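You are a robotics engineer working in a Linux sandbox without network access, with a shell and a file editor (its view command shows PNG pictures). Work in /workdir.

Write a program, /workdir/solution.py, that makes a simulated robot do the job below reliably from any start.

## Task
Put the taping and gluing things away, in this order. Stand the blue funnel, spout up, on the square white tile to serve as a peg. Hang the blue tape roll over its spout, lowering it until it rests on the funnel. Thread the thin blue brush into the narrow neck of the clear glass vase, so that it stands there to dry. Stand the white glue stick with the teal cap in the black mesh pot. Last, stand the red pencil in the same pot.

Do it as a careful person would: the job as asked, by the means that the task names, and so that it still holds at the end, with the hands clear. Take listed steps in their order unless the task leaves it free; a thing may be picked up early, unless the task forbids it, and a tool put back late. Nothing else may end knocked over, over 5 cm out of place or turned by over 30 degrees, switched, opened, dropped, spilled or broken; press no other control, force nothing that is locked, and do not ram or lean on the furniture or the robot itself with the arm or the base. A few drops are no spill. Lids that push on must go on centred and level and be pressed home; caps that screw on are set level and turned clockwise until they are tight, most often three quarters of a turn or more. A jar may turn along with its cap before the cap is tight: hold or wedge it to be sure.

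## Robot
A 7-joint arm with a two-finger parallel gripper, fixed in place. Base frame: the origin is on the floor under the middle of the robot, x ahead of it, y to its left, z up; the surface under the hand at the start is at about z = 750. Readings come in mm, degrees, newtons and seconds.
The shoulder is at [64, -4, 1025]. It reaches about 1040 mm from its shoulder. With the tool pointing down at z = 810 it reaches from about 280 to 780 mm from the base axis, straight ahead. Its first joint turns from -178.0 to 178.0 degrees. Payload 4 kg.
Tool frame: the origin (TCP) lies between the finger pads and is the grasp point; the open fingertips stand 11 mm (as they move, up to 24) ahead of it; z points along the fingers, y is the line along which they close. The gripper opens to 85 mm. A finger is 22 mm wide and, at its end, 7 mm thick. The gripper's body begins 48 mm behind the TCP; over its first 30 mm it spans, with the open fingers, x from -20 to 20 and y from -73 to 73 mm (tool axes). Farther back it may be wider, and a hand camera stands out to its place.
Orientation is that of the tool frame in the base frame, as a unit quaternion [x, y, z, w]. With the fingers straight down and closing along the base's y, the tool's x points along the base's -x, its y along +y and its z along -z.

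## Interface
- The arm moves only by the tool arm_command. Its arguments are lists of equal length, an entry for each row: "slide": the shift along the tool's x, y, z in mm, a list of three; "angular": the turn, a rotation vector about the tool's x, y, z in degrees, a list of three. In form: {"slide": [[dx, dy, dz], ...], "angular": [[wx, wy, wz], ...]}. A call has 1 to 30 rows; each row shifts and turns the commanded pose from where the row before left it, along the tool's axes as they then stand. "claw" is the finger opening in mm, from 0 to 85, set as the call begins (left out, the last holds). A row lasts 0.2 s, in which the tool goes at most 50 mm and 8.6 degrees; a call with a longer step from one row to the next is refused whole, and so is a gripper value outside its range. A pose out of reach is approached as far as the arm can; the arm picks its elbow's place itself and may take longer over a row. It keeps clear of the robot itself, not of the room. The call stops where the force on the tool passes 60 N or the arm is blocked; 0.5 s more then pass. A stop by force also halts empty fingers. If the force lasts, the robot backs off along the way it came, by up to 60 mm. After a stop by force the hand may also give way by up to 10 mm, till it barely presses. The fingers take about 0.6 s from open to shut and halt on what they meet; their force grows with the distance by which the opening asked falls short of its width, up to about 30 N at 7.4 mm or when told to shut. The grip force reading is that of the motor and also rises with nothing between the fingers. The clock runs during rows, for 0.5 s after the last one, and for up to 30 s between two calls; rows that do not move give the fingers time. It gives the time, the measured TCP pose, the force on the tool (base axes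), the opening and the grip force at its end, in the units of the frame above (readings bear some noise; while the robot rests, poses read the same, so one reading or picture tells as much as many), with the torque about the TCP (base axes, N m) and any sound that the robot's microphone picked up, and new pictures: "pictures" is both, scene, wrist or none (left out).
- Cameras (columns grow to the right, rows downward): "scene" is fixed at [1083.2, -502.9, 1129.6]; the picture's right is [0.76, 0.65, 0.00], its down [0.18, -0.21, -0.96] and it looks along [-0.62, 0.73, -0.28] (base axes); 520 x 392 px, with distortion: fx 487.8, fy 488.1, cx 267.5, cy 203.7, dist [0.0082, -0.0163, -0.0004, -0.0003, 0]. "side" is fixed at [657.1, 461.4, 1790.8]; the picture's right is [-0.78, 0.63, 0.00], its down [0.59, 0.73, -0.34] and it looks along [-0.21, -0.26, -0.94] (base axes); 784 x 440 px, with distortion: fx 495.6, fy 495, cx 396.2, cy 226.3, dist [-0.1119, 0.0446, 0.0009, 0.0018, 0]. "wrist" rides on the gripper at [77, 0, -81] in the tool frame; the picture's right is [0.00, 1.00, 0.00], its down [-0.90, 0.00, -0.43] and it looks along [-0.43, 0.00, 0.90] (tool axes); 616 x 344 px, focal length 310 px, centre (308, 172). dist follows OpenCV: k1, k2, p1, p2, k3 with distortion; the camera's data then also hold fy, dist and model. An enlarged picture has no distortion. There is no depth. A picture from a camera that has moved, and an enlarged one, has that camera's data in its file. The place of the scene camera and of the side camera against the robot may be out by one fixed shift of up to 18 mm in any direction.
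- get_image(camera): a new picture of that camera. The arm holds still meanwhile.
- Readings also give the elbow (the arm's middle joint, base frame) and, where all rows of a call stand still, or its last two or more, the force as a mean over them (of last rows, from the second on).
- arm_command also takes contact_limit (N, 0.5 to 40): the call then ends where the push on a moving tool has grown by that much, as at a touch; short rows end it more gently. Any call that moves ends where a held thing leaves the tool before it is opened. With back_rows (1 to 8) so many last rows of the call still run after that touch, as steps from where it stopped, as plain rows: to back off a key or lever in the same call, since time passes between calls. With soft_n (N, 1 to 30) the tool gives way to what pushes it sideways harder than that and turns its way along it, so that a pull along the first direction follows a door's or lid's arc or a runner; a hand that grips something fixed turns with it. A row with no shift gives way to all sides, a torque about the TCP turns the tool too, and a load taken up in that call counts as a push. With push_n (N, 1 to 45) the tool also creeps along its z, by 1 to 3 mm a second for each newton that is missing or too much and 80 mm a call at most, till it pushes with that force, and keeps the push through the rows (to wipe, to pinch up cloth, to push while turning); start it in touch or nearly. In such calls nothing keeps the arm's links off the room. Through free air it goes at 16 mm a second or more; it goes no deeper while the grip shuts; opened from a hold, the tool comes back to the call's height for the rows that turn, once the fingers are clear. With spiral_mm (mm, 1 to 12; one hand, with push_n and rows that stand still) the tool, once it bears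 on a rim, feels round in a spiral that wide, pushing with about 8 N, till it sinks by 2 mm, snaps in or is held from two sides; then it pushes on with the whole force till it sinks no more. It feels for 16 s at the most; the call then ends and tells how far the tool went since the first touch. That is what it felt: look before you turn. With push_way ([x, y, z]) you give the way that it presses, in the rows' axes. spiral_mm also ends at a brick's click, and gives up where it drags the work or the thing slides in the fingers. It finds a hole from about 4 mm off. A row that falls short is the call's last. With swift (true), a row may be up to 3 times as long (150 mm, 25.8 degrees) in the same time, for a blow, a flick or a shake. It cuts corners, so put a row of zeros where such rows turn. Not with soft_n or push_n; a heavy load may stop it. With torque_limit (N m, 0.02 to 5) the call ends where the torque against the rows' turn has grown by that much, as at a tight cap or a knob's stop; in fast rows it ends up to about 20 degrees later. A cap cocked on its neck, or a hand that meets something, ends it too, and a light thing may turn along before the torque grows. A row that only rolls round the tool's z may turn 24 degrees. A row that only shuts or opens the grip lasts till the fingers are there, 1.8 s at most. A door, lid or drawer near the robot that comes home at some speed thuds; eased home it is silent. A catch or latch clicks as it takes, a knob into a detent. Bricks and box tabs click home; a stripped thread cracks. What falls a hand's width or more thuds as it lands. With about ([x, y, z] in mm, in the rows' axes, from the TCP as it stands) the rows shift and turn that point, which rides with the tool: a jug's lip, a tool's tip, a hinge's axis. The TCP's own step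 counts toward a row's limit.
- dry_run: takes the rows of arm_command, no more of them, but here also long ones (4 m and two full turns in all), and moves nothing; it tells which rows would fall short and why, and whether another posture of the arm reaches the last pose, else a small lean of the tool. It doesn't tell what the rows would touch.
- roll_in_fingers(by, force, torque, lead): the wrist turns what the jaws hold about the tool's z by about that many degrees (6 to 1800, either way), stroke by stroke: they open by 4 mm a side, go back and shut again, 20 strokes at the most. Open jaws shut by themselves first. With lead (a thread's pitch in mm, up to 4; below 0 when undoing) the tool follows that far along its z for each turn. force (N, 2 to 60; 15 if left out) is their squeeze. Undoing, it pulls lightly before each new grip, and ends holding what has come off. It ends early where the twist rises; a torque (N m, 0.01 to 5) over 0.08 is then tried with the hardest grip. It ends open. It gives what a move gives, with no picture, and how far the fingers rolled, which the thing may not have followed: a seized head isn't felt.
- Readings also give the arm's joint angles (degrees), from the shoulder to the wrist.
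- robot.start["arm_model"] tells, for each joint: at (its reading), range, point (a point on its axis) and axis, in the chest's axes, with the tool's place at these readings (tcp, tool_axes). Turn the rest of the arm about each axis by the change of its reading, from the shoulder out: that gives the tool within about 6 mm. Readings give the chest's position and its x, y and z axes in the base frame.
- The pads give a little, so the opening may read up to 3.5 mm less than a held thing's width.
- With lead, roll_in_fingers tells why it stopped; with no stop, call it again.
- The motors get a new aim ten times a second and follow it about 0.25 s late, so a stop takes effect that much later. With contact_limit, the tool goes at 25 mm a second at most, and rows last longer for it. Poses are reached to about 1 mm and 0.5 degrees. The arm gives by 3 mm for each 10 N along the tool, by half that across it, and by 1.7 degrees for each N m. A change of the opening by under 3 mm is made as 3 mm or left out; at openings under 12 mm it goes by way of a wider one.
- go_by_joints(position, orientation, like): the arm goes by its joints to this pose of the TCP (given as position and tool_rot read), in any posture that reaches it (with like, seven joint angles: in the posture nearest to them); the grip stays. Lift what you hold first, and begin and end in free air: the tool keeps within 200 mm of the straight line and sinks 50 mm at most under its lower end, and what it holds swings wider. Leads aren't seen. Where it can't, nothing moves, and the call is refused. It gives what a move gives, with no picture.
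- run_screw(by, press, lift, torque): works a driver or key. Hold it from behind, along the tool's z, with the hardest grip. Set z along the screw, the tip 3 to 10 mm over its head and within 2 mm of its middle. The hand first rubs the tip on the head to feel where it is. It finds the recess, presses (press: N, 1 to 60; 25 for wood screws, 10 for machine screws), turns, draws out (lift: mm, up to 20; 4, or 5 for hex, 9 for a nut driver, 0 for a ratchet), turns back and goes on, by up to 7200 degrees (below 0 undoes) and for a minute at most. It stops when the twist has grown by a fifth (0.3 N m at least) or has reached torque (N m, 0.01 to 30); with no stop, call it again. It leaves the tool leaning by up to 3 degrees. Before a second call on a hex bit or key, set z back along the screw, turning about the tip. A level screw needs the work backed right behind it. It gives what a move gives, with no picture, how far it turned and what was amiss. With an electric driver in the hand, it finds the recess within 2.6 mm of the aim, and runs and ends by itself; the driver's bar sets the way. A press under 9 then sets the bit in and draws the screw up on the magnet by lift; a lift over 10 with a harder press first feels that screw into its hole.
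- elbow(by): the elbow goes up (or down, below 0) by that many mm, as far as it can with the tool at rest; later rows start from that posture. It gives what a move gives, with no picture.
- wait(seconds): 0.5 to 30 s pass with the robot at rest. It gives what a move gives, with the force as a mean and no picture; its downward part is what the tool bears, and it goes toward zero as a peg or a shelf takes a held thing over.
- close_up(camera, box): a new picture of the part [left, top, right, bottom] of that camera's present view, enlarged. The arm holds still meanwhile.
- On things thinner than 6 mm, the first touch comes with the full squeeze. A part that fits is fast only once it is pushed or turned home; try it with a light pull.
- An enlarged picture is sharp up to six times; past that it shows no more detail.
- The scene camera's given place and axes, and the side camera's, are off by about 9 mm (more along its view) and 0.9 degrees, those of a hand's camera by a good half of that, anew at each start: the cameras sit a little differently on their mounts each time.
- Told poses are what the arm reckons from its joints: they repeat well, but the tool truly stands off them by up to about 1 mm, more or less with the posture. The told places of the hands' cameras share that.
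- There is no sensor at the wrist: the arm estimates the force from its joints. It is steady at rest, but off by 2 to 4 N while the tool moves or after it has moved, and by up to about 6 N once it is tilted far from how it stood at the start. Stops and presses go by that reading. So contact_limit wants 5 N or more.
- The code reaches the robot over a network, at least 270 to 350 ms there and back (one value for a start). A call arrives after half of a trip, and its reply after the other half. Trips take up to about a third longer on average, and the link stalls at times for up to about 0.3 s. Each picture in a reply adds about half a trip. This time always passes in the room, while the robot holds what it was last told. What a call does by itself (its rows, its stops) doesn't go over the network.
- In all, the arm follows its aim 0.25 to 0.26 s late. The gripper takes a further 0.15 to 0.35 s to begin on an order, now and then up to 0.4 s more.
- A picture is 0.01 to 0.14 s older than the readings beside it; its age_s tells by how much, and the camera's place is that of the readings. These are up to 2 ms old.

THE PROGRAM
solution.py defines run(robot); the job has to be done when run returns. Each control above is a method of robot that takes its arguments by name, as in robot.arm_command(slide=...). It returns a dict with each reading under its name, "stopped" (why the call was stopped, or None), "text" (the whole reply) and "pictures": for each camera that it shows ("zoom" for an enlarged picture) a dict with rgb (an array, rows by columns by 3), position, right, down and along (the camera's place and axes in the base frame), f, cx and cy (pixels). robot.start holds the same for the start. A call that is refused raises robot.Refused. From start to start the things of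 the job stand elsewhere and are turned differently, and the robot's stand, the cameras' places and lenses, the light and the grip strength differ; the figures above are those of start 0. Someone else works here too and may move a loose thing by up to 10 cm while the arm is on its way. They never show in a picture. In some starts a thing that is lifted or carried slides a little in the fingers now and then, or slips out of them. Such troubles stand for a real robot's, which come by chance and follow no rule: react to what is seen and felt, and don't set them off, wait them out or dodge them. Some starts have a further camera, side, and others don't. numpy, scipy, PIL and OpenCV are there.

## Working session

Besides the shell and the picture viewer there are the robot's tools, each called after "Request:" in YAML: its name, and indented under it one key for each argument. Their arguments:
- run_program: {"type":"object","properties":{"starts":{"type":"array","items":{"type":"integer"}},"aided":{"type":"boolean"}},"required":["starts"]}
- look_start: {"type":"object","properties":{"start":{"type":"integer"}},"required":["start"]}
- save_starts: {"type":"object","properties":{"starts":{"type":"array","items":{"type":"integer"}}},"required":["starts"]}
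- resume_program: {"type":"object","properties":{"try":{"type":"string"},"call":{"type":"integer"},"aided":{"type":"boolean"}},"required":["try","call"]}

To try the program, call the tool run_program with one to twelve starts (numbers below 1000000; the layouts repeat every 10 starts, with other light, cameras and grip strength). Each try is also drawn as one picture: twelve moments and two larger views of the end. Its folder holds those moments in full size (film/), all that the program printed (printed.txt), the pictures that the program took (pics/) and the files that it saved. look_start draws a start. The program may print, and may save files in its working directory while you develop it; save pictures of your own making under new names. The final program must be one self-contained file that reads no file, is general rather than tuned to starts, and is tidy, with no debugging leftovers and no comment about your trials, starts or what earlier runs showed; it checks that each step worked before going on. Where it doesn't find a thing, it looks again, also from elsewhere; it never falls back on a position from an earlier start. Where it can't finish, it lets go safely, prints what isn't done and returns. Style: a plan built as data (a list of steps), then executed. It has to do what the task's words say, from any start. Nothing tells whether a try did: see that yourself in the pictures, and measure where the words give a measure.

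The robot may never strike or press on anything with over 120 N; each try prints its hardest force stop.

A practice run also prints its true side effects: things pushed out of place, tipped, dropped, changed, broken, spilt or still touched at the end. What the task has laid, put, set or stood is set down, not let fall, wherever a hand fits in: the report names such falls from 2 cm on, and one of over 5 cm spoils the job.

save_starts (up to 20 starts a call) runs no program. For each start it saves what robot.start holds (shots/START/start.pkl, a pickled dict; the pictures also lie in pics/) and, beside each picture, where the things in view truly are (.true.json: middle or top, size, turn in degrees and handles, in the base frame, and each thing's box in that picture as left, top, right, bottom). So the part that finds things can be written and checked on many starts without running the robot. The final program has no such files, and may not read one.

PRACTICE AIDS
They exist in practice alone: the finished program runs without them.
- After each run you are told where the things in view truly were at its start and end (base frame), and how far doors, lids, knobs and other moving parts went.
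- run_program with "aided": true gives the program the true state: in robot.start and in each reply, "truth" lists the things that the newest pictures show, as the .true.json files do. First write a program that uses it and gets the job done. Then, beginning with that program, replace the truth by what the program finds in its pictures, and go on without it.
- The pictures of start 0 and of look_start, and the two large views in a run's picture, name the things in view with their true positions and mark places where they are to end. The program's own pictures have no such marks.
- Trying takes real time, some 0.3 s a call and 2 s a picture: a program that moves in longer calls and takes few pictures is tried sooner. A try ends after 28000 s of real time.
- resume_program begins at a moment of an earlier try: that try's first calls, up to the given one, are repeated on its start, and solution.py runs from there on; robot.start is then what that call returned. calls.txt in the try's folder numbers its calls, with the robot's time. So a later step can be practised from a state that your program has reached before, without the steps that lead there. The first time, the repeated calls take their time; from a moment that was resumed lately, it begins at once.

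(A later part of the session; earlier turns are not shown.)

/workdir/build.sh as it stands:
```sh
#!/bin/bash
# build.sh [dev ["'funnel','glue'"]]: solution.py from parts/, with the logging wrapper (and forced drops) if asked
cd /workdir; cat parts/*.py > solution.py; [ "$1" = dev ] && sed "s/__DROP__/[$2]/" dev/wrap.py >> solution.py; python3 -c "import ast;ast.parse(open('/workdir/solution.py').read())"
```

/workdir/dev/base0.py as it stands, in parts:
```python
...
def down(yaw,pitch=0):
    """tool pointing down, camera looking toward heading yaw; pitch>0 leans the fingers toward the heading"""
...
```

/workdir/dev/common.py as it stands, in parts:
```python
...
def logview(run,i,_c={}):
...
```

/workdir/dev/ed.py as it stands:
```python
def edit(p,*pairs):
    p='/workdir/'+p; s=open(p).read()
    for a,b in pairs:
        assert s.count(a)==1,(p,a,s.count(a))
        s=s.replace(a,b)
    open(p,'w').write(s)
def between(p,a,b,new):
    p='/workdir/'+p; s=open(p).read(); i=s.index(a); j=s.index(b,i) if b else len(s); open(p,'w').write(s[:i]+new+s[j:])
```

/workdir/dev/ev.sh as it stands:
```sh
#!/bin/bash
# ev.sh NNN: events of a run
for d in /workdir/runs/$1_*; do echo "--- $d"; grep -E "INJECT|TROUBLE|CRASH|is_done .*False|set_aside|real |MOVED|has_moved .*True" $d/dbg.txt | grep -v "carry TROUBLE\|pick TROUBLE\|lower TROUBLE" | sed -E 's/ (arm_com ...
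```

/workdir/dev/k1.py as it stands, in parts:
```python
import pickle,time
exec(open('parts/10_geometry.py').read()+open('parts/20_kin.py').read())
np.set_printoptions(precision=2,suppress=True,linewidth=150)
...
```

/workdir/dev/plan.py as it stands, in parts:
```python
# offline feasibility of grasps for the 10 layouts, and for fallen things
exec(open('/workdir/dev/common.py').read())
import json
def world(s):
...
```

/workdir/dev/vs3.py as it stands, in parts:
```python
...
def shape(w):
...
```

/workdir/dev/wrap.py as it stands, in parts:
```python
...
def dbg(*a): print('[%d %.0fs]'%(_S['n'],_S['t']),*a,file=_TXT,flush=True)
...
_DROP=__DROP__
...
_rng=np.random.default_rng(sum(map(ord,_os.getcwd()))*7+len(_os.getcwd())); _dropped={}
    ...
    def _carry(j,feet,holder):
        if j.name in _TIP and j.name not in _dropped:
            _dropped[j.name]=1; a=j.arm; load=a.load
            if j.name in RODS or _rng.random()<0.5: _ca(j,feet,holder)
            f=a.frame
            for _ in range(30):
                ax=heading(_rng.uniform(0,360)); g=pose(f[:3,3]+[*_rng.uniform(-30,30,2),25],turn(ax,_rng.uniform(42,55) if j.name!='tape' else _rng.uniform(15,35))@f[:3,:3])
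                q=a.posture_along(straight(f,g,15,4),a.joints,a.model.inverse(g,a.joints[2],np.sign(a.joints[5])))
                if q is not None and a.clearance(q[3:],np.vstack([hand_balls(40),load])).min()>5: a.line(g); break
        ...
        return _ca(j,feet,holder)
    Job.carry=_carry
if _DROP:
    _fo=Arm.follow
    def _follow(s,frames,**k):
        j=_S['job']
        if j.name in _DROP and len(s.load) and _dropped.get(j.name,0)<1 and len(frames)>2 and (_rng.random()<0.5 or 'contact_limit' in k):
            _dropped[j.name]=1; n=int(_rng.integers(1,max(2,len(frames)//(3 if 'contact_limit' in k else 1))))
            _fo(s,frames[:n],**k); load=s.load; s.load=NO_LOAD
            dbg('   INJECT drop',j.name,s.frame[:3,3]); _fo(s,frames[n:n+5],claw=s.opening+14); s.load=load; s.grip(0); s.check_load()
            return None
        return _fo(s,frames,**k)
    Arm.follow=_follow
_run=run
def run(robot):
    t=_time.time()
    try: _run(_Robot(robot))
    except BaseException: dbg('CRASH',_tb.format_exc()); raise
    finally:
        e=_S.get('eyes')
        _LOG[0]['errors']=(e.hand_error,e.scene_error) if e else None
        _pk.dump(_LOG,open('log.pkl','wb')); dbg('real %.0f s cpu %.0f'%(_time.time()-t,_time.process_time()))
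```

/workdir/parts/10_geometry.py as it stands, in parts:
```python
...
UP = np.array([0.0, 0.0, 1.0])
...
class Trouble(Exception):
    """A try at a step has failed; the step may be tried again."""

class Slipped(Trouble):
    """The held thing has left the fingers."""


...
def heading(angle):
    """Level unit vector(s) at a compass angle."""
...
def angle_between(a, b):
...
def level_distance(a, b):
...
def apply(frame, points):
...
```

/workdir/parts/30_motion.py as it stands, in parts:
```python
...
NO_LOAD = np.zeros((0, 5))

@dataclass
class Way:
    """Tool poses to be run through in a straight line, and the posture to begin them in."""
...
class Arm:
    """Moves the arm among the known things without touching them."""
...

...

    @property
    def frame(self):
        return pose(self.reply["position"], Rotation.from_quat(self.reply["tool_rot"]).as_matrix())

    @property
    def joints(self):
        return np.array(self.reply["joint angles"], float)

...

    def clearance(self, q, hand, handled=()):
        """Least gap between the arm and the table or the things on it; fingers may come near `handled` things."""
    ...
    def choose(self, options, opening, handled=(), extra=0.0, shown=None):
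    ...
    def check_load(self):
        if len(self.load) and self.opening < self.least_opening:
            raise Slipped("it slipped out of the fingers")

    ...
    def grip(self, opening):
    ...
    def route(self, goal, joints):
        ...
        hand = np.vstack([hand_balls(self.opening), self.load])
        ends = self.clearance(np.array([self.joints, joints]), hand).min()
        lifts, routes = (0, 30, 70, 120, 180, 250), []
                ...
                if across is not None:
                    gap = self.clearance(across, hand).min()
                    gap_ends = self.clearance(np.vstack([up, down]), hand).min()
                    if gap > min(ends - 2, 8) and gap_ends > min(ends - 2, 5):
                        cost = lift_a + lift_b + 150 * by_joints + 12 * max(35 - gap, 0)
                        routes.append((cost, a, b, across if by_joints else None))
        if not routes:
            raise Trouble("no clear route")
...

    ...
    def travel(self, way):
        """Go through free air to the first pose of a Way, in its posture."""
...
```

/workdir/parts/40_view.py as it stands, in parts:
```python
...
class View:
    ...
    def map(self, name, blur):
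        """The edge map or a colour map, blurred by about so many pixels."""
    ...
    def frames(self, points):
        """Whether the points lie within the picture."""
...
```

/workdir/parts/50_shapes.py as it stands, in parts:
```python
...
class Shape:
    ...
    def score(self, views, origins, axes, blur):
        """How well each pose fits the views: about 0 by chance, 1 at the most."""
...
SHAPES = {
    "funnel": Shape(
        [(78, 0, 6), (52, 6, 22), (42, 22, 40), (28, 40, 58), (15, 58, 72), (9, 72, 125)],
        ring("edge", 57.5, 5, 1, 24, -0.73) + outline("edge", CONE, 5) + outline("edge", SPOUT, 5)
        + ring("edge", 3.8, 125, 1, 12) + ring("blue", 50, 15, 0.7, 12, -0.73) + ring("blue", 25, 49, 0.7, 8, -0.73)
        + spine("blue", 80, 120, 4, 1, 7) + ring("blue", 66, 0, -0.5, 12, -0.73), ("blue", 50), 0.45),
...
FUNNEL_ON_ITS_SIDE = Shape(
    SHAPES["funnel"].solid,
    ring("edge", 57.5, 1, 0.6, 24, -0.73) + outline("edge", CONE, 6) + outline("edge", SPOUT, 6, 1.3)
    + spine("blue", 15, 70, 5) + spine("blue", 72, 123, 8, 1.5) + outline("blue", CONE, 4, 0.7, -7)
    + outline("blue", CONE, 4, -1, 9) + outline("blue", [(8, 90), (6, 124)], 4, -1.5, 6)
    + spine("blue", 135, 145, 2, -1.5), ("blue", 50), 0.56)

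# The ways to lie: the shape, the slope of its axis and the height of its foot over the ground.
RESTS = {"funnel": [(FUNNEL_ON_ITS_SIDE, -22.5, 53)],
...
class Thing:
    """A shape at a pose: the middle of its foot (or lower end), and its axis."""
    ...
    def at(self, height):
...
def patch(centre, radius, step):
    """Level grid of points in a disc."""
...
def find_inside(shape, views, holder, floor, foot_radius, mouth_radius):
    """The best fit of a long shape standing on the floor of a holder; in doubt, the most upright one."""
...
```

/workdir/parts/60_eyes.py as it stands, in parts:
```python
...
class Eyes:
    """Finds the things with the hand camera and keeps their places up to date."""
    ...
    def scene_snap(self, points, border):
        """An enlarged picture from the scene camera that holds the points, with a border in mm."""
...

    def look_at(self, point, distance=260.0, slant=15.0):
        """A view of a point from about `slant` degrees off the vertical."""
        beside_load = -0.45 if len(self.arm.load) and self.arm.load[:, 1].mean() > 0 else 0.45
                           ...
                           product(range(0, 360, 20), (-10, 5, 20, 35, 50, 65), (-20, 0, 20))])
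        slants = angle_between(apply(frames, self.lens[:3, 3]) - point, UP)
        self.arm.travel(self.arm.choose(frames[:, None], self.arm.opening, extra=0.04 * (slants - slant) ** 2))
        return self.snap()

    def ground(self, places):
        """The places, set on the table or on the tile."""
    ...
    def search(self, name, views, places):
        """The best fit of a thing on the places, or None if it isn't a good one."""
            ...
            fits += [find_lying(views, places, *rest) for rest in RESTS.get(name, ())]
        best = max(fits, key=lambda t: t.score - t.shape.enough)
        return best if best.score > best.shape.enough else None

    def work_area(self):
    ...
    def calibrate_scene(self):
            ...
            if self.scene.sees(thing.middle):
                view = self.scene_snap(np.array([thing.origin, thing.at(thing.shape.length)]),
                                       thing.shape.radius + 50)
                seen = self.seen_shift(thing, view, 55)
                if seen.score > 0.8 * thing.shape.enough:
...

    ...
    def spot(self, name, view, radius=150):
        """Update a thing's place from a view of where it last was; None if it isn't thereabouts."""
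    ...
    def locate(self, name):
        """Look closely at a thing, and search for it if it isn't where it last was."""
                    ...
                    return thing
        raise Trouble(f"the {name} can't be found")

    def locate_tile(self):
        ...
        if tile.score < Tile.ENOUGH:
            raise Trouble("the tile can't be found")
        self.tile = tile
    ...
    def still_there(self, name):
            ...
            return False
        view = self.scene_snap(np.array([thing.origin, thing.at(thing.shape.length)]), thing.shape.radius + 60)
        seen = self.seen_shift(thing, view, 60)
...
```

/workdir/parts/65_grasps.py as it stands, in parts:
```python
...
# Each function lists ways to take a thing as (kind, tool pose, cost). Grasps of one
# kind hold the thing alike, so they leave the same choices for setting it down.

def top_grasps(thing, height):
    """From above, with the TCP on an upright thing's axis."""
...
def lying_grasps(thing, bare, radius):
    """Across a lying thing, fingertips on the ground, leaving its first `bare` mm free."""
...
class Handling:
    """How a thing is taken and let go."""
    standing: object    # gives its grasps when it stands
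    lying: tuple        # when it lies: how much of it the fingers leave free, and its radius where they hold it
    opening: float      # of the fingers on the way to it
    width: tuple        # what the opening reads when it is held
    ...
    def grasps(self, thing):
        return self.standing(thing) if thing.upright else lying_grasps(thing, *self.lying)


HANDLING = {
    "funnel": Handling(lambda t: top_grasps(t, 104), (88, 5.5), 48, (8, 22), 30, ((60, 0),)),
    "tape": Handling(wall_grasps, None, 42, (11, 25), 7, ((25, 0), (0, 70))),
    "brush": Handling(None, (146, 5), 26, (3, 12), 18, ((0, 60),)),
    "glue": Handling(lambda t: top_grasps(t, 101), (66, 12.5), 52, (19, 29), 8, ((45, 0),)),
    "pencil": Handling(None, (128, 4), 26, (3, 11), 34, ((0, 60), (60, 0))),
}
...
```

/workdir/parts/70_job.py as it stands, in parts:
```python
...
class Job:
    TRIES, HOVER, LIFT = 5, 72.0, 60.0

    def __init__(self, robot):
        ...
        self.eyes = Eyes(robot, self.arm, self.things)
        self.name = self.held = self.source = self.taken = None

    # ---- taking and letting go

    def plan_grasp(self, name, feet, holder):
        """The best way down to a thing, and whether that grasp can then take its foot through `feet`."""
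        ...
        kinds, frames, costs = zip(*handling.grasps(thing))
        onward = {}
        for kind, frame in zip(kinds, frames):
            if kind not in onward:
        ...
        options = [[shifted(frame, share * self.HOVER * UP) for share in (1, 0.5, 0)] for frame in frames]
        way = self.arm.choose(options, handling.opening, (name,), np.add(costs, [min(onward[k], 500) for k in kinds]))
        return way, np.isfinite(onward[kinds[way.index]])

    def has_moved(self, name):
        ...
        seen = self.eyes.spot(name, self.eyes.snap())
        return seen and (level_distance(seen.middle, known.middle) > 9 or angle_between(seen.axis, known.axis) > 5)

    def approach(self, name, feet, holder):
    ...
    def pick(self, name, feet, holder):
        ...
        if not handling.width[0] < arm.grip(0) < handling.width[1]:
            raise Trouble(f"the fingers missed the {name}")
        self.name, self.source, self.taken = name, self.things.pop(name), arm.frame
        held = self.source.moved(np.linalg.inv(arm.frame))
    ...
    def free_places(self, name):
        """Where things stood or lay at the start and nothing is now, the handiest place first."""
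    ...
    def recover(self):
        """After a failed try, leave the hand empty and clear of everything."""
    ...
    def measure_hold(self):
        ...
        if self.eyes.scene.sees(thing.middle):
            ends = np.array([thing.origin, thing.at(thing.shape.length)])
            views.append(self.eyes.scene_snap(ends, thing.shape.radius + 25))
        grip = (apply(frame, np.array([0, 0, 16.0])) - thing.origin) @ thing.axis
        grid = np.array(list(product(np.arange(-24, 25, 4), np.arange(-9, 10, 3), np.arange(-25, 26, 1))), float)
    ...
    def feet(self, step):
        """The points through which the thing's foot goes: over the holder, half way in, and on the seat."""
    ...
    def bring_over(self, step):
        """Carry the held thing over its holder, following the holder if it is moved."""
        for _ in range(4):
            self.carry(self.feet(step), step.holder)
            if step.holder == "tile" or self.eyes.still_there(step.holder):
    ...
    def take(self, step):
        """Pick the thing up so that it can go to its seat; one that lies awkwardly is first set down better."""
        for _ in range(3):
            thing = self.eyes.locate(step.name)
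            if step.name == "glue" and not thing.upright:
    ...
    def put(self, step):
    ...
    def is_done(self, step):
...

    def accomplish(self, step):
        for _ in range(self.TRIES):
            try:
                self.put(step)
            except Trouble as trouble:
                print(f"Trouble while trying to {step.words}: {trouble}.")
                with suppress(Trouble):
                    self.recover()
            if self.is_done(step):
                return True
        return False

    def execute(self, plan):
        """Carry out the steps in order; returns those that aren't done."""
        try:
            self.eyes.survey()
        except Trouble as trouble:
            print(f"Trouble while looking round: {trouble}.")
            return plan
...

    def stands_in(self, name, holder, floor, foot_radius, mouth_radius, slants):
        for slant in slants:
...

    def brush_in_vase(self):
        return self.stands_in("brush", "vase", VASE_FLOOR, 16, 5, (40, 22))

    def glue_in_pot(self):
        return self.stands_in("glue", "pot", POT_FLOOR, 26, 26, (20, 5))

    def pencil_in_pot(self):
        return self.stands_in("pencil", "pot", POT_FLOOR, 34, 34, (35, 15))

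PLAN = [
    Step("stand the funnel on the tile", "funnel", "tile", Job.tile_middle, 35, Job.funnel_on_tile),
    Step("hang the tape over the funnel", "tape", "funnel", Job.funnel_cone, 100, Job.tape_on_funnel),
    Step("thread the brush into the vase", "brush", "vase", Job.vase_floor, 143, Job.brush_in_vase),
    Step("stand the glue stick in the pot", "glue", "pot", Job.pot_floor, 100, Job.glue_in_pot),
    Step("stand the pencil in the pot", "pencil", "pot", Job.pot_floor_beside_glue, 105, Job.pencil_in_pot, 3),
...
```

View /workdir/v/m.jpg

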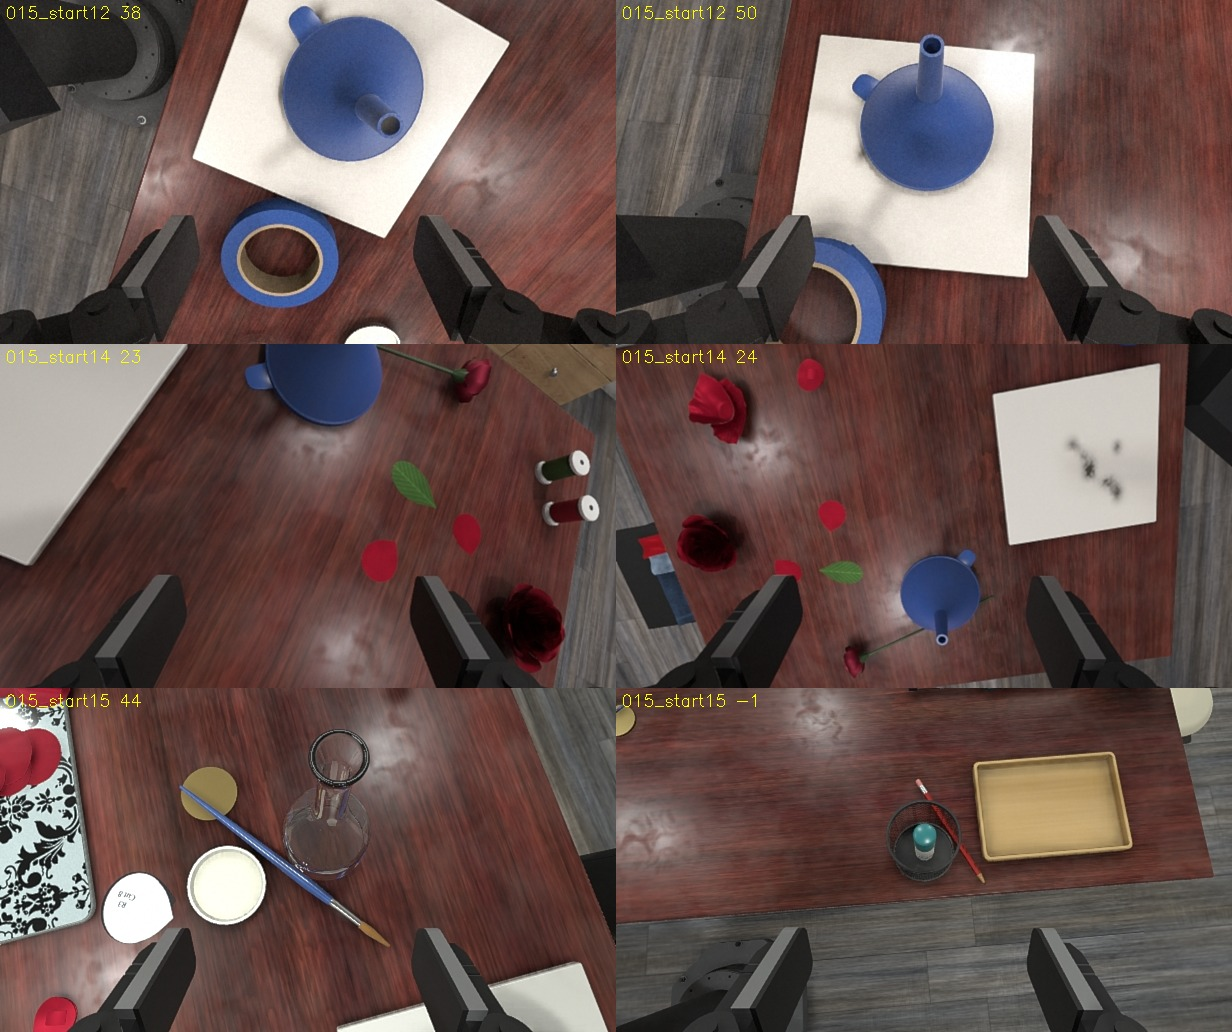

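```bash
cd /workdir && for f in runs/007*/dbg.txt runs/01[345]*/dbg.txt; do awk -v f=$f '/grip 0 -> [1-9]/{g=$1 $2; inj=0} /INJECT/{inj=1} /left the tool/{if(!inj){s=$0; sub(/.*measured one/,"",s); print f, "grasp",g,"slip",$1,$2,$4,s, name}} /== /{name=$4}' $f; done | cut -c6-170; grep -h "SLID" runs/007*/dbg.txt runs/01[345]*/dbg.txt | awk '$NF<26 && $NF>3' | cut -c1-120 | head -20
```

```text
007_start0/dbg.txt grasp [105203s] slip [108 208s] arm_command  [773.8, -33.4, 886.4] [-1.8, -1.8, 0.2] 0.0 brush
007_start0/dbg.txt grasp [105203s] slip [109 208s] arm_command  [773.9, -33.2, 895.5] [-1.8, -1.4, 0.7] 0.0 brush
007_start4/dbg.txt grasp [245442s] slip [254 455s] arm_command  [530.3, -25.2, 913.0] [1.0, -0.8, 1.7] 0.0 glue
007_start5/dbg.txt grasp [3988s] slip [41 92s] arm_command  [259.6, 368.8, 901.5] [-1.2, -1.9, 0.0] 0.0 funnel
007_start5/dbg.txt grasp [5831180s] slip [594 1194s] arm_command  [719.8, -228.8, 948.6] [-0.2, -1.0, -1.2] 0.0 glue
013_start4/dbg.txt grasp [131255s] slip [132 257s] arm_command  [363.5, 93.0, 912.4] [1.4, 0.0, -1.1] 0.0 glue
013_start4/dbg.txt grasp [218421s] slip [219 423s] arm_command  [582.3, -125.6, 834.0] [1.9, -0.2, 0.2] 0.0 pencil
015_start12/dbg.txt grasp [132242s] slip [134 245s] arm_command  [332.4, 367.3, 858.0] [-0.1, 0.2, 1.1] 0.0 tape
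015_start12/dbg.txt grasp [152271s] slip [155 277s] arm_command  [224.7, 468.4, 1025.2] [0.0, -1.4, 0.4] 0.0 tape
015_start12/dbg.txt grasp [270487s] slip [271 489s] arm_command  [634.1, 298.7, 833.8] [-0.1, -0.6, 1.0] 0.0 brush
015_start17/dbg.txt grasp [222435s] slip [224 439s] arm_command  [656.1, -105.2, 1049.4] [0.1, 1.0, -0.2] 0.0 glue
[226 429s]    SLID pencil [-49.7  -0.1  28.2] -> [-49.9  11.9  31.5] arm_command w 24.8
[198 419s]    SLID pencil [-50.4   0.3  19.5] -> [-50.    2.6  17.8] arm_command w 24.8
[296 571s]    SLID pencil [-48.7  -0.2  20.3] -> [-48.2   3.7  15.7] arm_command w 25.1
[194 387s]    SLID pencil [-49.9  -0.   20.4] -> [-49.5  -0.2  25.6] arm_command w 24.8
[78 156s]    SLID tape [-12.5 -46.9  27.5] -> [-15.3 -46.9  26.7] go_by_joints w 18.0
[137 255s]    SLID tape [-12.7 -47.1  26.9] -> [-17.4 -46.1  27.5] go_by_joints w 17.7
[186 335s]    SLID tape [-13.8 -47.   27. ] -> [-17.1 -46.8  27.2] go_by_joints w 16.8
[283 512s]    SLID pencil [50.6 -0.7 21.1] -> [50.2 -2.4 15.8] arm_command w 24.9
[626 1257s]    SLID pencil [-49.6  -0.5  20.6] -> [-49.7  -5.2  17.3] arm_command w 25.2
[74 153s]    SLID tape [-15.3 -46.8  26.9] -> [-18.4 -46.5  27.7] arm_command w 17.1
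[169 302s]    SLID brush [-43.3   0.3  20.1] -> [-163.8   -1.3   21. ] arm_command w 23.2
[222 388s]    SLID pencil [-50.   -0.2  20.1] -> [-49.   -0.8  80.2] arm_command w 22.0
[146 280s]    SLID brush [-43.4  -1.2  26.5] -> [-251.7   76.2  124.5] arm_command w 22.3
[297 562s]    SLID pencil [-48.7  -0.   20.6] -> [-114.6   -0.3   16.2] arm_command w 20.7
[183 332s]    SLID brush [-42.8   0.4  16.3] -> [-158.6   -1.8    8.1] arm_command w 23.2
[236 424s]    SLID pencil [-50.    0.2  19.9] -> [-50.6  -1.5  80.1] arm_command w 21.9
[148 271s]    SLID brush [45.1  0.3 17.2] -> [139.6  -0.9   7.3] arm_command w 23.1
[210 388s]    SLID pencil [-51.    0.3  21. ] -> [-122.8   13.2   55.7] arm_command w 20.8
[104 197s]    SLID tape [-12.  -46.4  25.9] -> [-15.6 -45.4  27.1] arm_command w 18.0
[238 427s]    SLID brush [46.6  0.3 16.2] -> [48.8 -0.4 15.1] arm_command w 8.5
```

```bash
cd /workdir && cat > /tmp/e.py <<'EOF'
exec(open('dev/ed.py').read())
edit('parts/10_geometry.py',('''class Slipped(Trouble):
    """The held thing has left the fingers."""
''','''class Lost(Trouble):
    """A thing isn't found, even by a search of the whole table."""
'''))
edit('parts/30_motion.py',('raise Slipped("it slipped','raise Trouble("it slipped'),
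("""                    gap = self.clearance(across, hand).min()
                    gap_ends = self.clearance(np.vstack([up, down]), hand).min()
                    if gap > min(ends - 2, 8) and gap_ends > min(ends - 2, 5):
                        cost = lift_a + lift_b + 150 * by_joints + 12 * max(35 - gap, 0)
                        routes.append((cost, a, b, across if by_joints else None))
""","""                    gaps = self.clearance(across, hand)
                    gap_ends = self.clearance(np.vstack([up, down]), hand).min()
                    if gaps.min() > min(ends.min() - 2, 8) and gap_ends > min(ends.min() - 2, 5):
                        share = np.linspace(0, 1, len(across))
                        wanted = np.minimum(35, np.minimum(ends[0] + 60 * share, ends[1] + 60 * (1 - share)))
                        cost = lift_a + lift_b + 150 * by_joints + 12 * max((wanted - gaps).max(), 0)
                        routes.append((cost, a, b, across if by_joints else None))
"""),
("ends = self.clearance(np.array([self.joints, joints]), hand).min()","ends = self.clearance(np.array([self.joints, joints]), hand)"))
between('parts/50_shapes.py','# The ways to lie','@dataclass\nclass Thing','''def propped(shape, rim, tilts):
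    """Ways to stand with one side of the rim on something."""
    return [(shape, 90 - tilt, rim * np.sin(np.radians(tilt))) for tilt in tilts]


# The ways to rest other than upright: the shape, the slope of its axis and the height of its foot over the ground.
RESTS = {"funnel": [(FUNNEL_ON_ITS_SIDE, -22.5, 53), *propped(SHAPES["funnel"], 57, (4, 8, 13))],
         "tape": propped(SHAPES["tape"], 56, (7, 15, 26, 38)),
         **{name: [(SHAPES[name], 0, SHAPES[name].radius)] for name in ("glue", "brush", "pencil")}}


''')
edit('parts/50_shapes.py',('''    @property
    def upright(self):''','''    @property
    def ends(self):
        return np.array([self.origin, self.at(self.shape.length)])

    @property
    def upright(self):'''))
edit('parts/60_eyes.py',
('''    def look_at(self, point, distance=260.0, slant=15.0):
        """A view of a point from about `slant` degrees off the vertical."""''',
'''    def look_at(self, point, distance=260.0, slant=15.0, unlike=None):
        """A view of a point from about `slant` degrees off the vertical, and from another side than a given view."""'''),
('''        slants = angle_between(apply(frames, self.lens[:3, 3]) - point, UP)
        self.arm.travel(self.arm.choose(frames[:, None], self.arm.opening, extra=0.04 * (slants - slant) ** 2))
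''','''        sights = apply(frames, self.lens[:3, 3]) - point
        extra = 0.04 * (angle_between(sights, UP) - slant) ** 2
        if unlike:
            extra += 0.3 * np.maximum(35 - angle_between(sights, unlike.position - point), 0) ** 2
        self.arm.travel(self.arm.choose(frames[:, None], self.arm.opening, extra=extra))
'''),
('''                view = self.scene_snap(np.array([thing.origin, thing.at(thing.shape.length)]),
                                       thing.shape.radius + 50)
''','''                view = self.scene_snap(thing.ends, thing.shape.radius + 50)
'''),
("self.scene_snap(np.array([thing.origin, thing.at(thing.shape.length)]), thing.shape.radius + 60)","self.scene_snap(thing.ends, thing.shape.radius + 60)"),
('raise Trouble(f"the {name} can\'t be found")','raise Lost(f"the {name} can\'t be found")'),
('raise Trouble("the tile can\'t be found")','raise Lost("the tile can\'t be found")'))
edit('parts/70_job.py',
("""        return seen and (level_distance(seen.middle, known.middle) > 9 or angle_between(seen.axis, known.axis) > 5)
""","""        return seen and max(map(level_distance, seen.ends, known.ends)) > 12
"""),
("""            ends = np.array([thing.origin, thing.at(thing.shape.length)])
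            views.append(self.eyes.scene_snap(ends, thing.shape.radius + 25))
""","""            views.append(self.eyes.scene_snap(thing.ends, thing.shape.radius + 25))
"""))
between('parts/70_job.py','    def stands_in(','    def brush_in_vase(','''    def stands_in(self, name, holder, floor, foot_radius, mouth_radius, slant):
        """Whether two views from different sides agree that the thing stands in the holder."""
        views = []
        for _ in range(2):
            views.append(self.eyes.look_at(self.things[holder].at(110), 320, slant, *views))
            self.eyes.spot(holder, views[-1])
        thing = find_inside(SHAPES[name], views, self.things[holder], floor, foot_radius, mouth_radius)
        worst = min(thing.shape.score([view], thing.origin[None], thing.axis, 0.6)[0] for view in views)
        if thing.score < 0.75 * thing.shape.enough or worst < 0.5 * thing.shape.enough:
            return False
        self.things[name] = thing
        return True

''')
edit('parts/70_job.py',("16, 5, (40, 22))","16, 5, 35)"),("26, 26, (20, 5))","26, 26, 20)"),("34, 34, (35, 15))","34, 34, 30)"))
EOF
python3 /tmp/e.py; cat > /tmp/t.py <<'EOF'
exec(open('/workdir/dev/common.py').read())
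E=Eyes.__new__(Eyes); E.tile=None; E.base=np.array([60,0,750.])
run='015_start14'
for idx,c,r in (([23],[411,521,750],150),([24],[411,521,750],330),(range(26,32),None,0)):
    V=[logview(run,i) for i in idx]; t0=time.time()
    t=E.search('funnel',V,patch(np.array(c,float),r,3.0) if c else E.work_area())
    print(idx,t and (t.origin,t.axis,t.score,t.middle),time.time()-t0)
EOF
python3 /tmp/t.py; cat dev/plan.py
```

```text
[23] (array([282.38, 618.96, 757.94]), array([ 0.11, -0.08,  0.99]), np.float64(0.46200708679641256), array([289.48, 613.83, 819.82])) 2.3795905113220215
[24] (array([281.59, 619.29, 757.93]), array([ 0.11, -0.09,  0.99]), np.float64(0.576379209576231), array([288.21, 613.63, 819.82])) 1.6389954090118408
range(26, 32) (array([283.05, 618.11, 757.94]), array([ 0.03, -0.14,  0.99]), np.float64(0.5470147655651815), array([284.69, 609.51, 819.82])) 5.442480802536011
# offline feasibility of grasps for the 10 layouts, and for fallen things
exec(open('/workdir/dev/common.py').read())
import json
def world(s):
    st=pickle.load(open(f'/workdir/shots/{s}/start.pkl','rb'))
    class R: start=st
    j=Job(R); L,T=load([f for f in LOGS if f.endswith(f'start{s}/log.pkl')][0])
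    for n,t in T.items():
        c=foot(n,t)
        if n=='tile': j.eyes.tile=Tile(np.array([*c[:2],758.]),45,1)
        elif n in RODS: a=heading(t['yaw']); j.things[n]=Thing(SHAPES[n],c-a*SHAPES[n].length/2,a)
        else: j.things[n]=Thing(SHAPES[n],c)
    j.eyes.homes={n:j.eyes.ground(t.middle) for n,t in j.things.items()}
    return j
if __name__=='__main__':
  for s in range(10):
    j=world(s); out=[]
    for st in PLAN:
        t0=time.time()
        try:
            w,ok=j.plan_grasp(st.name,j.feet(st),st.holder); out.append('%s %s c%.0f%s %.1fs'%(st.name,HANDLING[st.name].grasps(j.things[st.name])[w.index][0],w.cost,'' if ok else ' NO',time.time()-t0))
        except Trouble as e: out.append(st.name+' FAIL')
        j.things[st.name]=Thing(SHAPES[st.name],st.seat(j))
    print(s,' | '.join(out))
```

```bash
cd /workdir && cat > /tmp/e.py <<'EOF'
exec(open('dev/ed.py').read())
edit('parts/60_eyes.py',
("        best = max(fits, key=lambda t: t.score - t.shape.enough)\n","        best = max(fits, key=lambda t: t.score - t.shape.enough + 0.03 * (t.axis[2] == 1))\n"))
edit('parts/65_grasps.py',
("""# kind hold the thing alike, so they leave the same choices for setting it down.
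""","""# kind hold the thing alike, so they leave the same choices for setting it down.
# Those of kind None only serve to move a thing out of a tight place.
"""),
("""    lying: tuple        # when it lies: how much of it the fingers leave free, and its radius where they hold it
""","""    bare: tuple         # when it lies: how much of it the fingers leave free, then other choices for that
    radius: float       # where they hold it then
"""),
("""        return self.standing(thing) if thing.upright else lying_grasps(thing, *self.lying)
""","""        if thing.upright and self.standing:
            return self.standing(thing)
        best, *others = (lying_grasps(thing, bare, self.radius) for bare in self.bare)
        return best + [(None, frame, cost) for grasps in others for _, frame, cost in grasps]
"""),
("top_grasps(t, 104), (88, 5.5), 48","top_grasps(t, 104), (88,), 5.5, 48"),
("Handling(wall_grasps, None, 42","Handling(wall_grasps, (), 0, 42"),
("Handling(None, (146, 5), 26","Handling(None, (146, 172, 115, 85, 55), 5, 26"),
("top_grasps(t, 101), (66, 12.5), 52","top_grasps(t, 101), (66, 80, 38, 15, -5), 12.5, 52"),
("Handling(None, (128, 4), 26","Handling(None, (128, 145, 95, 60, 25, 2), 4, 26"))
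edit('parts/70_job.py',
("        self.name = self.held = self.source = self.taken = None\n","        self.name = self.held = self.source = self.taken = None\n        self.bad_grasps = []\n"),
("        onward = {}\n","        onward = {None: np.inf}\n"),
("""        way = self.arm.choose(options, handling.opening, (name,), np.add(costs, [min(onward[k], 500) for k in kinds]))
""","""        extra = [cost + min(onward[kind], 300)
                 + 400 * sum(level_distance(frame[:3, 3], bad) < 12 for bad in self.bad_grasps)
                 for kind, frame, cost in zip(kinds, frames, costs)]
        way = self.arm.choose(options, handling.opening, (name,), np.array(extra))
"""),
("""                self.things[name] = thing
                return leads_on
""","""                self.things[name] = thing
                return leads_on
            if blocked:
                self.bad_grasps.append(grasp[:3, 3])
"""),
("""            raise Trouble(f"the fingers missed the {name}")
""","""            self.bad_grasps.append(arm.frame[:3, 3])
            raise Trouble(f"the fingers missed the {name}")
"""),
("""        for _ in range(3):
            thing = self.eyes.locate(step.name)""","""        for _ in range(4):
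            thing = self.eyes.locate(step.name)"""),
("TRIES, HOVER, LIFT = 5,","TRIES, HOVER, LIFT = 8,"))
between('parts/70_job.py','    def accomplish(','    def execute(','''    def accomplish(self, step):
        """Try a step until a look shows it done; give up once something has twice been sought in vain."""
        losses, self.bad_grasps = 0, []
        for _ in range(self.TRIES):
            try:
                self.put(step)
            except Trouble as trouble:
                print(f"Trouble while trying to {step.words}: {trouble}.")
                losses += isinstance(trouble, Lost)
                with suppress(Trouble):
                    self.recover()
            if self.is_done(step):
                return True
            if losses == 2:
                break
        return False

''')
between('dev/wrap.py','if _DROP:\n    _fo','_run=run','''if _DROP:
    _fo=Arm.follow; _pi=Job.pick; _go={}
    def _pick(j,name,*a):
        _go['left']=_rng.uniform(40,600) if _dropped.get(name,0)<_DROP.count(name) else 1e9; _go['at']=None
        return _pi(j,name,*a)
    Job.pick=_pick
    def _follow(s,frames,**k):
        j=_S['job']
        if len(s.load) and j.name in _DROP:
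            at=s.frame[:3,3] if _go['at'] is None else _go['at']
            for n,f in enumerate(frames):
                _go['left']-=np.linalg.norm(f[:3,3]-at); at=f[:3,3]
                if _go['left']<0:
                    _dropped[j.name]=_dropped.get(j.name,0)+1; _go['left']=1e9; n=max(n-2,0)
                    if n: _fo(s,frames[:n],**k)
                    load=s.load; s.load=NO_LOAD
                    dbg('   INJECT drop',j.name,s.frame[:3,3]); _fo(s,frames[n:n+4],claw=s.opening+10); s.load=load; s.grip(0); s.check_load()
                    return None
            _go['at']=at
        return _fo(s,frames,**k)
    Arm.follow=_follow
''')
edit('dev/wrap.py',("_rng.uniform(42,55) if j.name!='tape'","_rng.uniform(75,90) if j.name!='tape'"),("range(30):\n                ax=","range(80):\n                ax="))
EOF
python3 /tmp/e.py; python3 dev/plan.py; cat > dev/tight.py <<'EOF'
# share of things lying against a holder for which a grasp exists
__name__='x'; exec(open('/workdir/dev/plan.py').read())
rng=np.random.default_rng(0)
for name,holder,r in (('brush','vase',35+5),('pencil','pot',44),('glue','pot',53)):
    res=[]
    for k in range(30):
        j=world(k%10); st=[s for s in PLAN if s.name==name][0]
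        for s in PLAN[:PLAN.index(st)]: j.things[s.name]=Thing(SHAPES[s.name],s.seat(j))
        a=heading(rng.uniform(0,360)); L=SHAPES[name].length
        o=j.things[holder].origin+np.cross(UP,a)*(r+rng.uniform(0,12))*rng.choice([-1,1])-a*rng.uniform(0,L)+SHAPES[name].radius*UP
        j.things[name]=Thing(SHAPES[name],o,a)
        try:
            p=j.free_places(name)[0]
            w,ok=j.plan_grasp(name,*((j.feet(st),holder) if name!='glue' else ([p+60*UP,p],None))); res.append('Y' if ok else 's')
        except Trouble: res.append('-')
    print(name,''.join(res))
EOF
time python3 dev/tight.py
```

```text
0 funnel 0 c3 0.4s | tape -90 c14 0.1s | brush (180, 8) c16 0.8s | glue -15 c8 0.3s | pencil (0, 0) c9 1.0s
1 funnel -15 c7 0.3s | tape 90 c13 0.1s | brush (0, 0) c7 0.8s | glue 24 c11 0.2s | pencil (0, 0) c5 1.0s
2 funnel -15 c10 0.3s | tape 90 c17 0.1s | brush (180, -6) c18 0.7s | glue -15 c12 0.3s | pencil (0, 0) c10 0.9s
3 funnel 12 c6 0.3s | tape 90 c15 0.1s | brush (0, -6) c20 0.7s | glue -15 c8 0.3s | pencil (0, 0) c9 0.9s
4 funnel 0 c6 0.3s | tape -90 c20 0.1s | brush (0, 0) c12 0.8s | glue 0 c9 0.3s | pencil (180, 0) c29 0.9s
5 funnel 0 c5 0.3s | tape 90 c17 0.1s | brush (0, -6) c19 0.9s | glue -15 c7 0.3s | pencil (0, 0) c13 1.0s
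6 funnel 0 c5 0.3s | tape 90 c16 0.1s | brush (0, 30) c21 0.9s | glue 0 c4 0.3s | pencil (180, 0) c19 1.0s
7 funnel 0 c6 0.3s | tape -90 c22 0.1s | brush (0, 8) c13 0.7s | glue 12 c15 0.3s | pencil (0, 18) c21 1.0s
8 funnel 0 c3 0.4s | tape -90 c13 0.2s | brush (0, 0) c19 0.7s | glue 0 c5 0.3s | pencil (0, 0) c15 1.1s
9 funnel 0 c4 0.3s | tape -90 c13 0.1s | brush (180, -6) c44 0.7s | glue -15 c8 0.2s | pencil (0, 0) c5 1.1s
brush sssYsYsYYsYYYYYYYYYYYsssYYYYYY
pencil Y-YssYYssYYYssYssss-s-YYYYssss
glue sssYYsYsssY--sssYYsss-s-ssss-s
real	1m12.707s
user	1m10.135s
sys	0m0.635s
```

```bash
cd /workdir && ./build.sh dev "'funnel!','tape','tape','brush','brush','glue','glue','pencil','pencil'" && echo ok
```

```text
ok
```

Request:
run_program:
  starts: [11,13,16,18]
  aided: true

```text
start 11: the program ran to its end; ended at 1757 s after 1145 calls; force stops 0; side effects: funnel tipped; funnel on the floor; funnel was dropped, not set down; glue brush was dropped, not set down; picture: runs/016_start11/film.png
truly, at the start (base frame, mm): funnel middle [365.0, 644.0, 812.0], turned -49.0 degrees; ceramic tile top [247.0, 502.0, 758.0], turned -45.0 degrees; masking tape middle [375.0, 307.0, 762.0], turned -176.0 degrees; glue brush middle [704.0, 51.0, 755.0], turned 56.0 degrees; bud vase middle [536.0, 334.0, 825.0], turned 31.0 degrees; glue stick middle [527.0, 135.0, 798.0], turned -136.0 degrees; pen pot middle [841.0, 2.0, 799.0], turned -41.0 degrees; pencil middle [655.0, 161.0, 754.0], turned 169.0 degrees; ceramic tile middle [247.0, 502.0, 754.0], turned -45.0 degrees
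truly, at the end (base frame, mm): funnel middle [-132.0, 902.0, 25.0], turned -149.0 degrees; ceramic tile top [247.0, 502.0, 758.0], turned -45.0 degrees; masking tape middle [375.0, 307.0, 762.0], turned -176.0 degrees; glue brush middle [535.0, 335.0, 875.0], turned 12.0 degrees; bud vase middle [536.0, 334.0, 825.0], turned 31.0 degrees; glue stick middle [841.0, 1.0, 802.0], turned -124.0 degrees; pen pot middle [841.0, 2.0, 799.0], turned -41.0 degrees; pencil middle [810.0, 11.0, 840.0], turned 155.0 degrees; petal tray middle [884.0, -176.0, 759.0], turned -45.0 degrees; lighter trigger middle [1016.0, 9.0, 760.0], slid to -0.0 (shut 0.0, open 8.0); long lighter middle [999.0, 13.0, 760.0], turned -45.0 degrees; small ball iron middle [814.0, 291.0, 763.0], turned -40.0 degrees
truly, parts that move: lighter trigger slides from 0 (shut) to 8 (open) mm: -0 at the start, -0 to -0 on the way, -0 at the end
Trouble while trying to stand the funnel on the tile: it slipped out of the fingers.
Trouble while trying to stand the funnel on the tile: the funnel can't be found.
Trouble while trying to stand the funnel on the tile: the funnel can't be found.
Trouble while trying to thread the brush into the vase: it slipped out of the fingers.
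Trouble while trying to thread the brush into the vase: it slipped out of the fingers.
Trouble while trying to thread the brush into the vase: the fingers missed the brush.
Trouble while trying to stand the glue stick in the pot: it slipped out of the fingers.
Trouble while trying to stand the glue stick in the pot: it slipped out of the fingers.
Trouble while trying to stand the pencil in the pot: it slipped out of the fingers.
Trouble while trying to stand the pencil in the pot: it slipped out of the fingers.
Not done: stand the funnel on the tile.
Not done: hang the tape over the funnel.

start 13: the program ran to its end; ended at 735 s after 389 calls; force stops 0; side effects: none; picture: runs/016_start13/film.png
truly, at the start (base frame, mm): funnel middle [541.0, 523.0, 812.0], turned 148.0 degrees; ceramic tile top [318.0, 431.0, 758.0], turned -45.0 degrees; masking tape middle [443.0, 256.0, 762.0], turned -43.0 degrees; glue brush middle [746.0, 217.0, 755.0], turned -48.0 degrees; bud vase middle [546.0, 193.0, 825.0], turned -144.0 degrees; glue stick middle [500.0, 371.0, 798.0], turned -3.0 degrees; pen pot middle [736.0, -140.0, 799.0], turned -134.0 degrees; pencil middle [625.0, 82.0, 754.0], turned 6.0 degrees; ceramic tile middle [318.0, 431.0, 754.0], turned -45.0 degrees
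truly, at the end (base frame, mm): funnel middle [307.0, 432.0, 820.0], turned -166.0 degrees; ceramic tile top [318.0, 431.0, 758.0], turned -45.0 degrees; masking tape middle [317.0, 433.0, 803.0], turned -47.0 degrees; glue brush middle [545.0, 191.0, 875.0], turned 59.0 degrees; bud vase middle [546.0, 193.0, 825.0], turned -144.0 degrees; glue stick middle [739.0, -143.0, 802.0], turned -88.0 degrees; pen pot middle [734.0, -139.0, 799.0], turned -134.0 degrees; pencil middle [717.0, -147.0, 827.0], turned -123.0 degrees; petal tray middle [955.0, -247.0, 759.0], turned -45.0 degrees
truly, parts that move: lighter trigger slides from 0 (shut) to 8 (open) mm: -0 at the start, -0 to -0 on the way, -0 at the end
Trouble while trying to stand the funnel on the tile: it slipped out of the fingers.
Trouble while trying to hang the tape over the funnel: it slipped out of the fingers.
Trouble while trying to hang the tape over the funnel: it slipped out of the fingers.
Trouble while trying to thread the brush into the vase: it slipped out of the fingers.
Trouble while trying to thread the brush into the vase: it slipped out of the fingers.
Trouble while trying to stand the glue stick in the pot: it slipped out of the fingers.
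Trouble while trying to stand the pencil in the pot: it slipped out of the fingers.
All steps are done.

start 16: the program ran to its end; ended at 987 s after 650 calls; force stops 0; side effects: pencil on the floor; picture: runs/016_start16/film.png
truly, at the start (base frame, mm): funnel middle [366.0, 609.0, 812.0], turned 61.0 degrees; ceramic tile top [212.0, 467.0, 758.0], turned -45.0 degrees; masking tape middle [392.0, 357.0, 762.0], turned 39.0 degrees; glue brush middle [661.0, 265.0, 755.0], turned 122.0 degrees; bud vase middle [557.0, 232.0, 825.0], turned 90.0 degrees; glue stick middle [324.0, 177.0, 798.0], turned 6.0 degrees; pen pot middle [651.0, -65.0, 799.0], turned -77.0 degrees; pencil middle [484.0, 53.0, 754.0], turned 146.0 degrees
truly, at the end (base frame, mm): funnel middle [210.0, 472.0, 820.0], turned 96.0 degrees; ceramic tile top [212.0, 467.0, 758.0], turned -45.0 degrees; masking tape middle [211.0, 462.0, 803.0], turned -24.0 degrees; glue brush middle [557.0, 232.0, 874.0], turned -10.0 degrees; bud vase middle [557.0, 232.0, 825.0], turned 90.0 degrees; glue stick middle [651.0, -62.0, 802.0], turned 118.0 degrees; pen pot middle [651.0, -65.0, 799.0], turned -77.0 degrees; pencil middle [536.0, -95.0, 4.0], turned -36.0 degrees; petal tray middle [849.0, -212.0, 759.0], turned -45.0 degrees
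truly, parts that move: lighter trigger slides from 0 (shut) to 8 (open) mm: -0 at the start, -0 to -0 on the way, -0 at the end
Trouble while trying to stand the funnel on the tile: it slipped out of the fingers.
Trouble while trying to hang the tape over the funnel: it slipped out of the fingers.
Trouble while trying to hang the tape over the funnel: it slipped out of the fingers.
Trouble while trying to thread the brush into the vase: it slipped out of the fingers.
Trouble while trying to stand the glue stick in the pot: it slipped out of the fingers.
Trouble while trying to stand the glue stick in the pot: it slipped out of the fingers.
Trouble while trying to stand the pencil in the pot: the pencil can't be found.
Trouble while trying to stand the pencil in the pot: the pencil can't be found.
Not done: stand the pencil in the pot.

start 18: the program ran to its end; ended at 495 s after 257 calls; force stops 0; side effects: masking tape tipped; pencil was dropped, not set down; funnel was dropped, not set down; masking tape was dropped, not set down; picture: runs/016_start18/film.png
truly, at the start (base frame, mm): funnel middle [455.0, 550.0, 812.0], turned 37.0 degrees; ceramic tile top [247.0, 431.0, 758.0], turned -45.0 degrees; masking tape middle [402.0, 287.0, 762.0], turned 128.0 degrees; glue brush middle [772.0, 95.0, 755.0], turned -59.0 degrees; bud vase middle [572.0, 196.0, 825.0], turned -23.0 degrees; glue stick middle [657.0, 104.0, 798.0], turned 116.0 degrees; pen pot middle [704.0, -70.0, 799.0], turned -28.0 degrees; pencil middle [489.0, 234.0, 754.0], turned -136.0 degrees; ceramic tile middle [247.0, 431.0, 754.0], turned -45.0 degrees
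truly, at the end (base frame, mm): funnel middle [253.0, 441.0, 820.0], turned 5.0 degrees; ceramic tile top [246.0, 432.0, 758.0], turned -45.0 degrees; masking tape middle [243.0, 440.0, 803.0], turned -25.0 degrees; glue brush middle [572.0, 195.0, 874.0], turned -119.0 degrees; bud vase middle [572.0, 196.0, 825.0], turned -23.0 degrees; glue stick middle [705.0, -72.0, 802.0], turned 94.0 degrees; pen pot middle [704.0, -71.0, 799.0], turned -28.0 degrees; pencil middle [690.0, -87.0, 828.0], turned -86.0 degrees; petal tray middle [884.0, -247.0, 759.0], turned -45.0 degrees
truly, parts that move: lighter trigger slides from 0 (shut) to 8 (open) mm: -0 at the start, -0 to -0 on the way, -0 at the end
Trouble while trying to stand the funnel on the tile: it slipped out of the fingers.
Trouble while trying to hang the tape over the funnel: it slipped out of the fingers.
Trouble while trying to hang the tape over the funnel: it slipped out of the fingers.
Trouble while trying to thread the brush into the vase: it slipped out of the fingers.
Trouble while trying to stand the glue stick in the pot: it slipped out of the fingers.
Trouble while trying to stand the pencil in the pot: it slipped out of the fingers.
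All steps are done.
```

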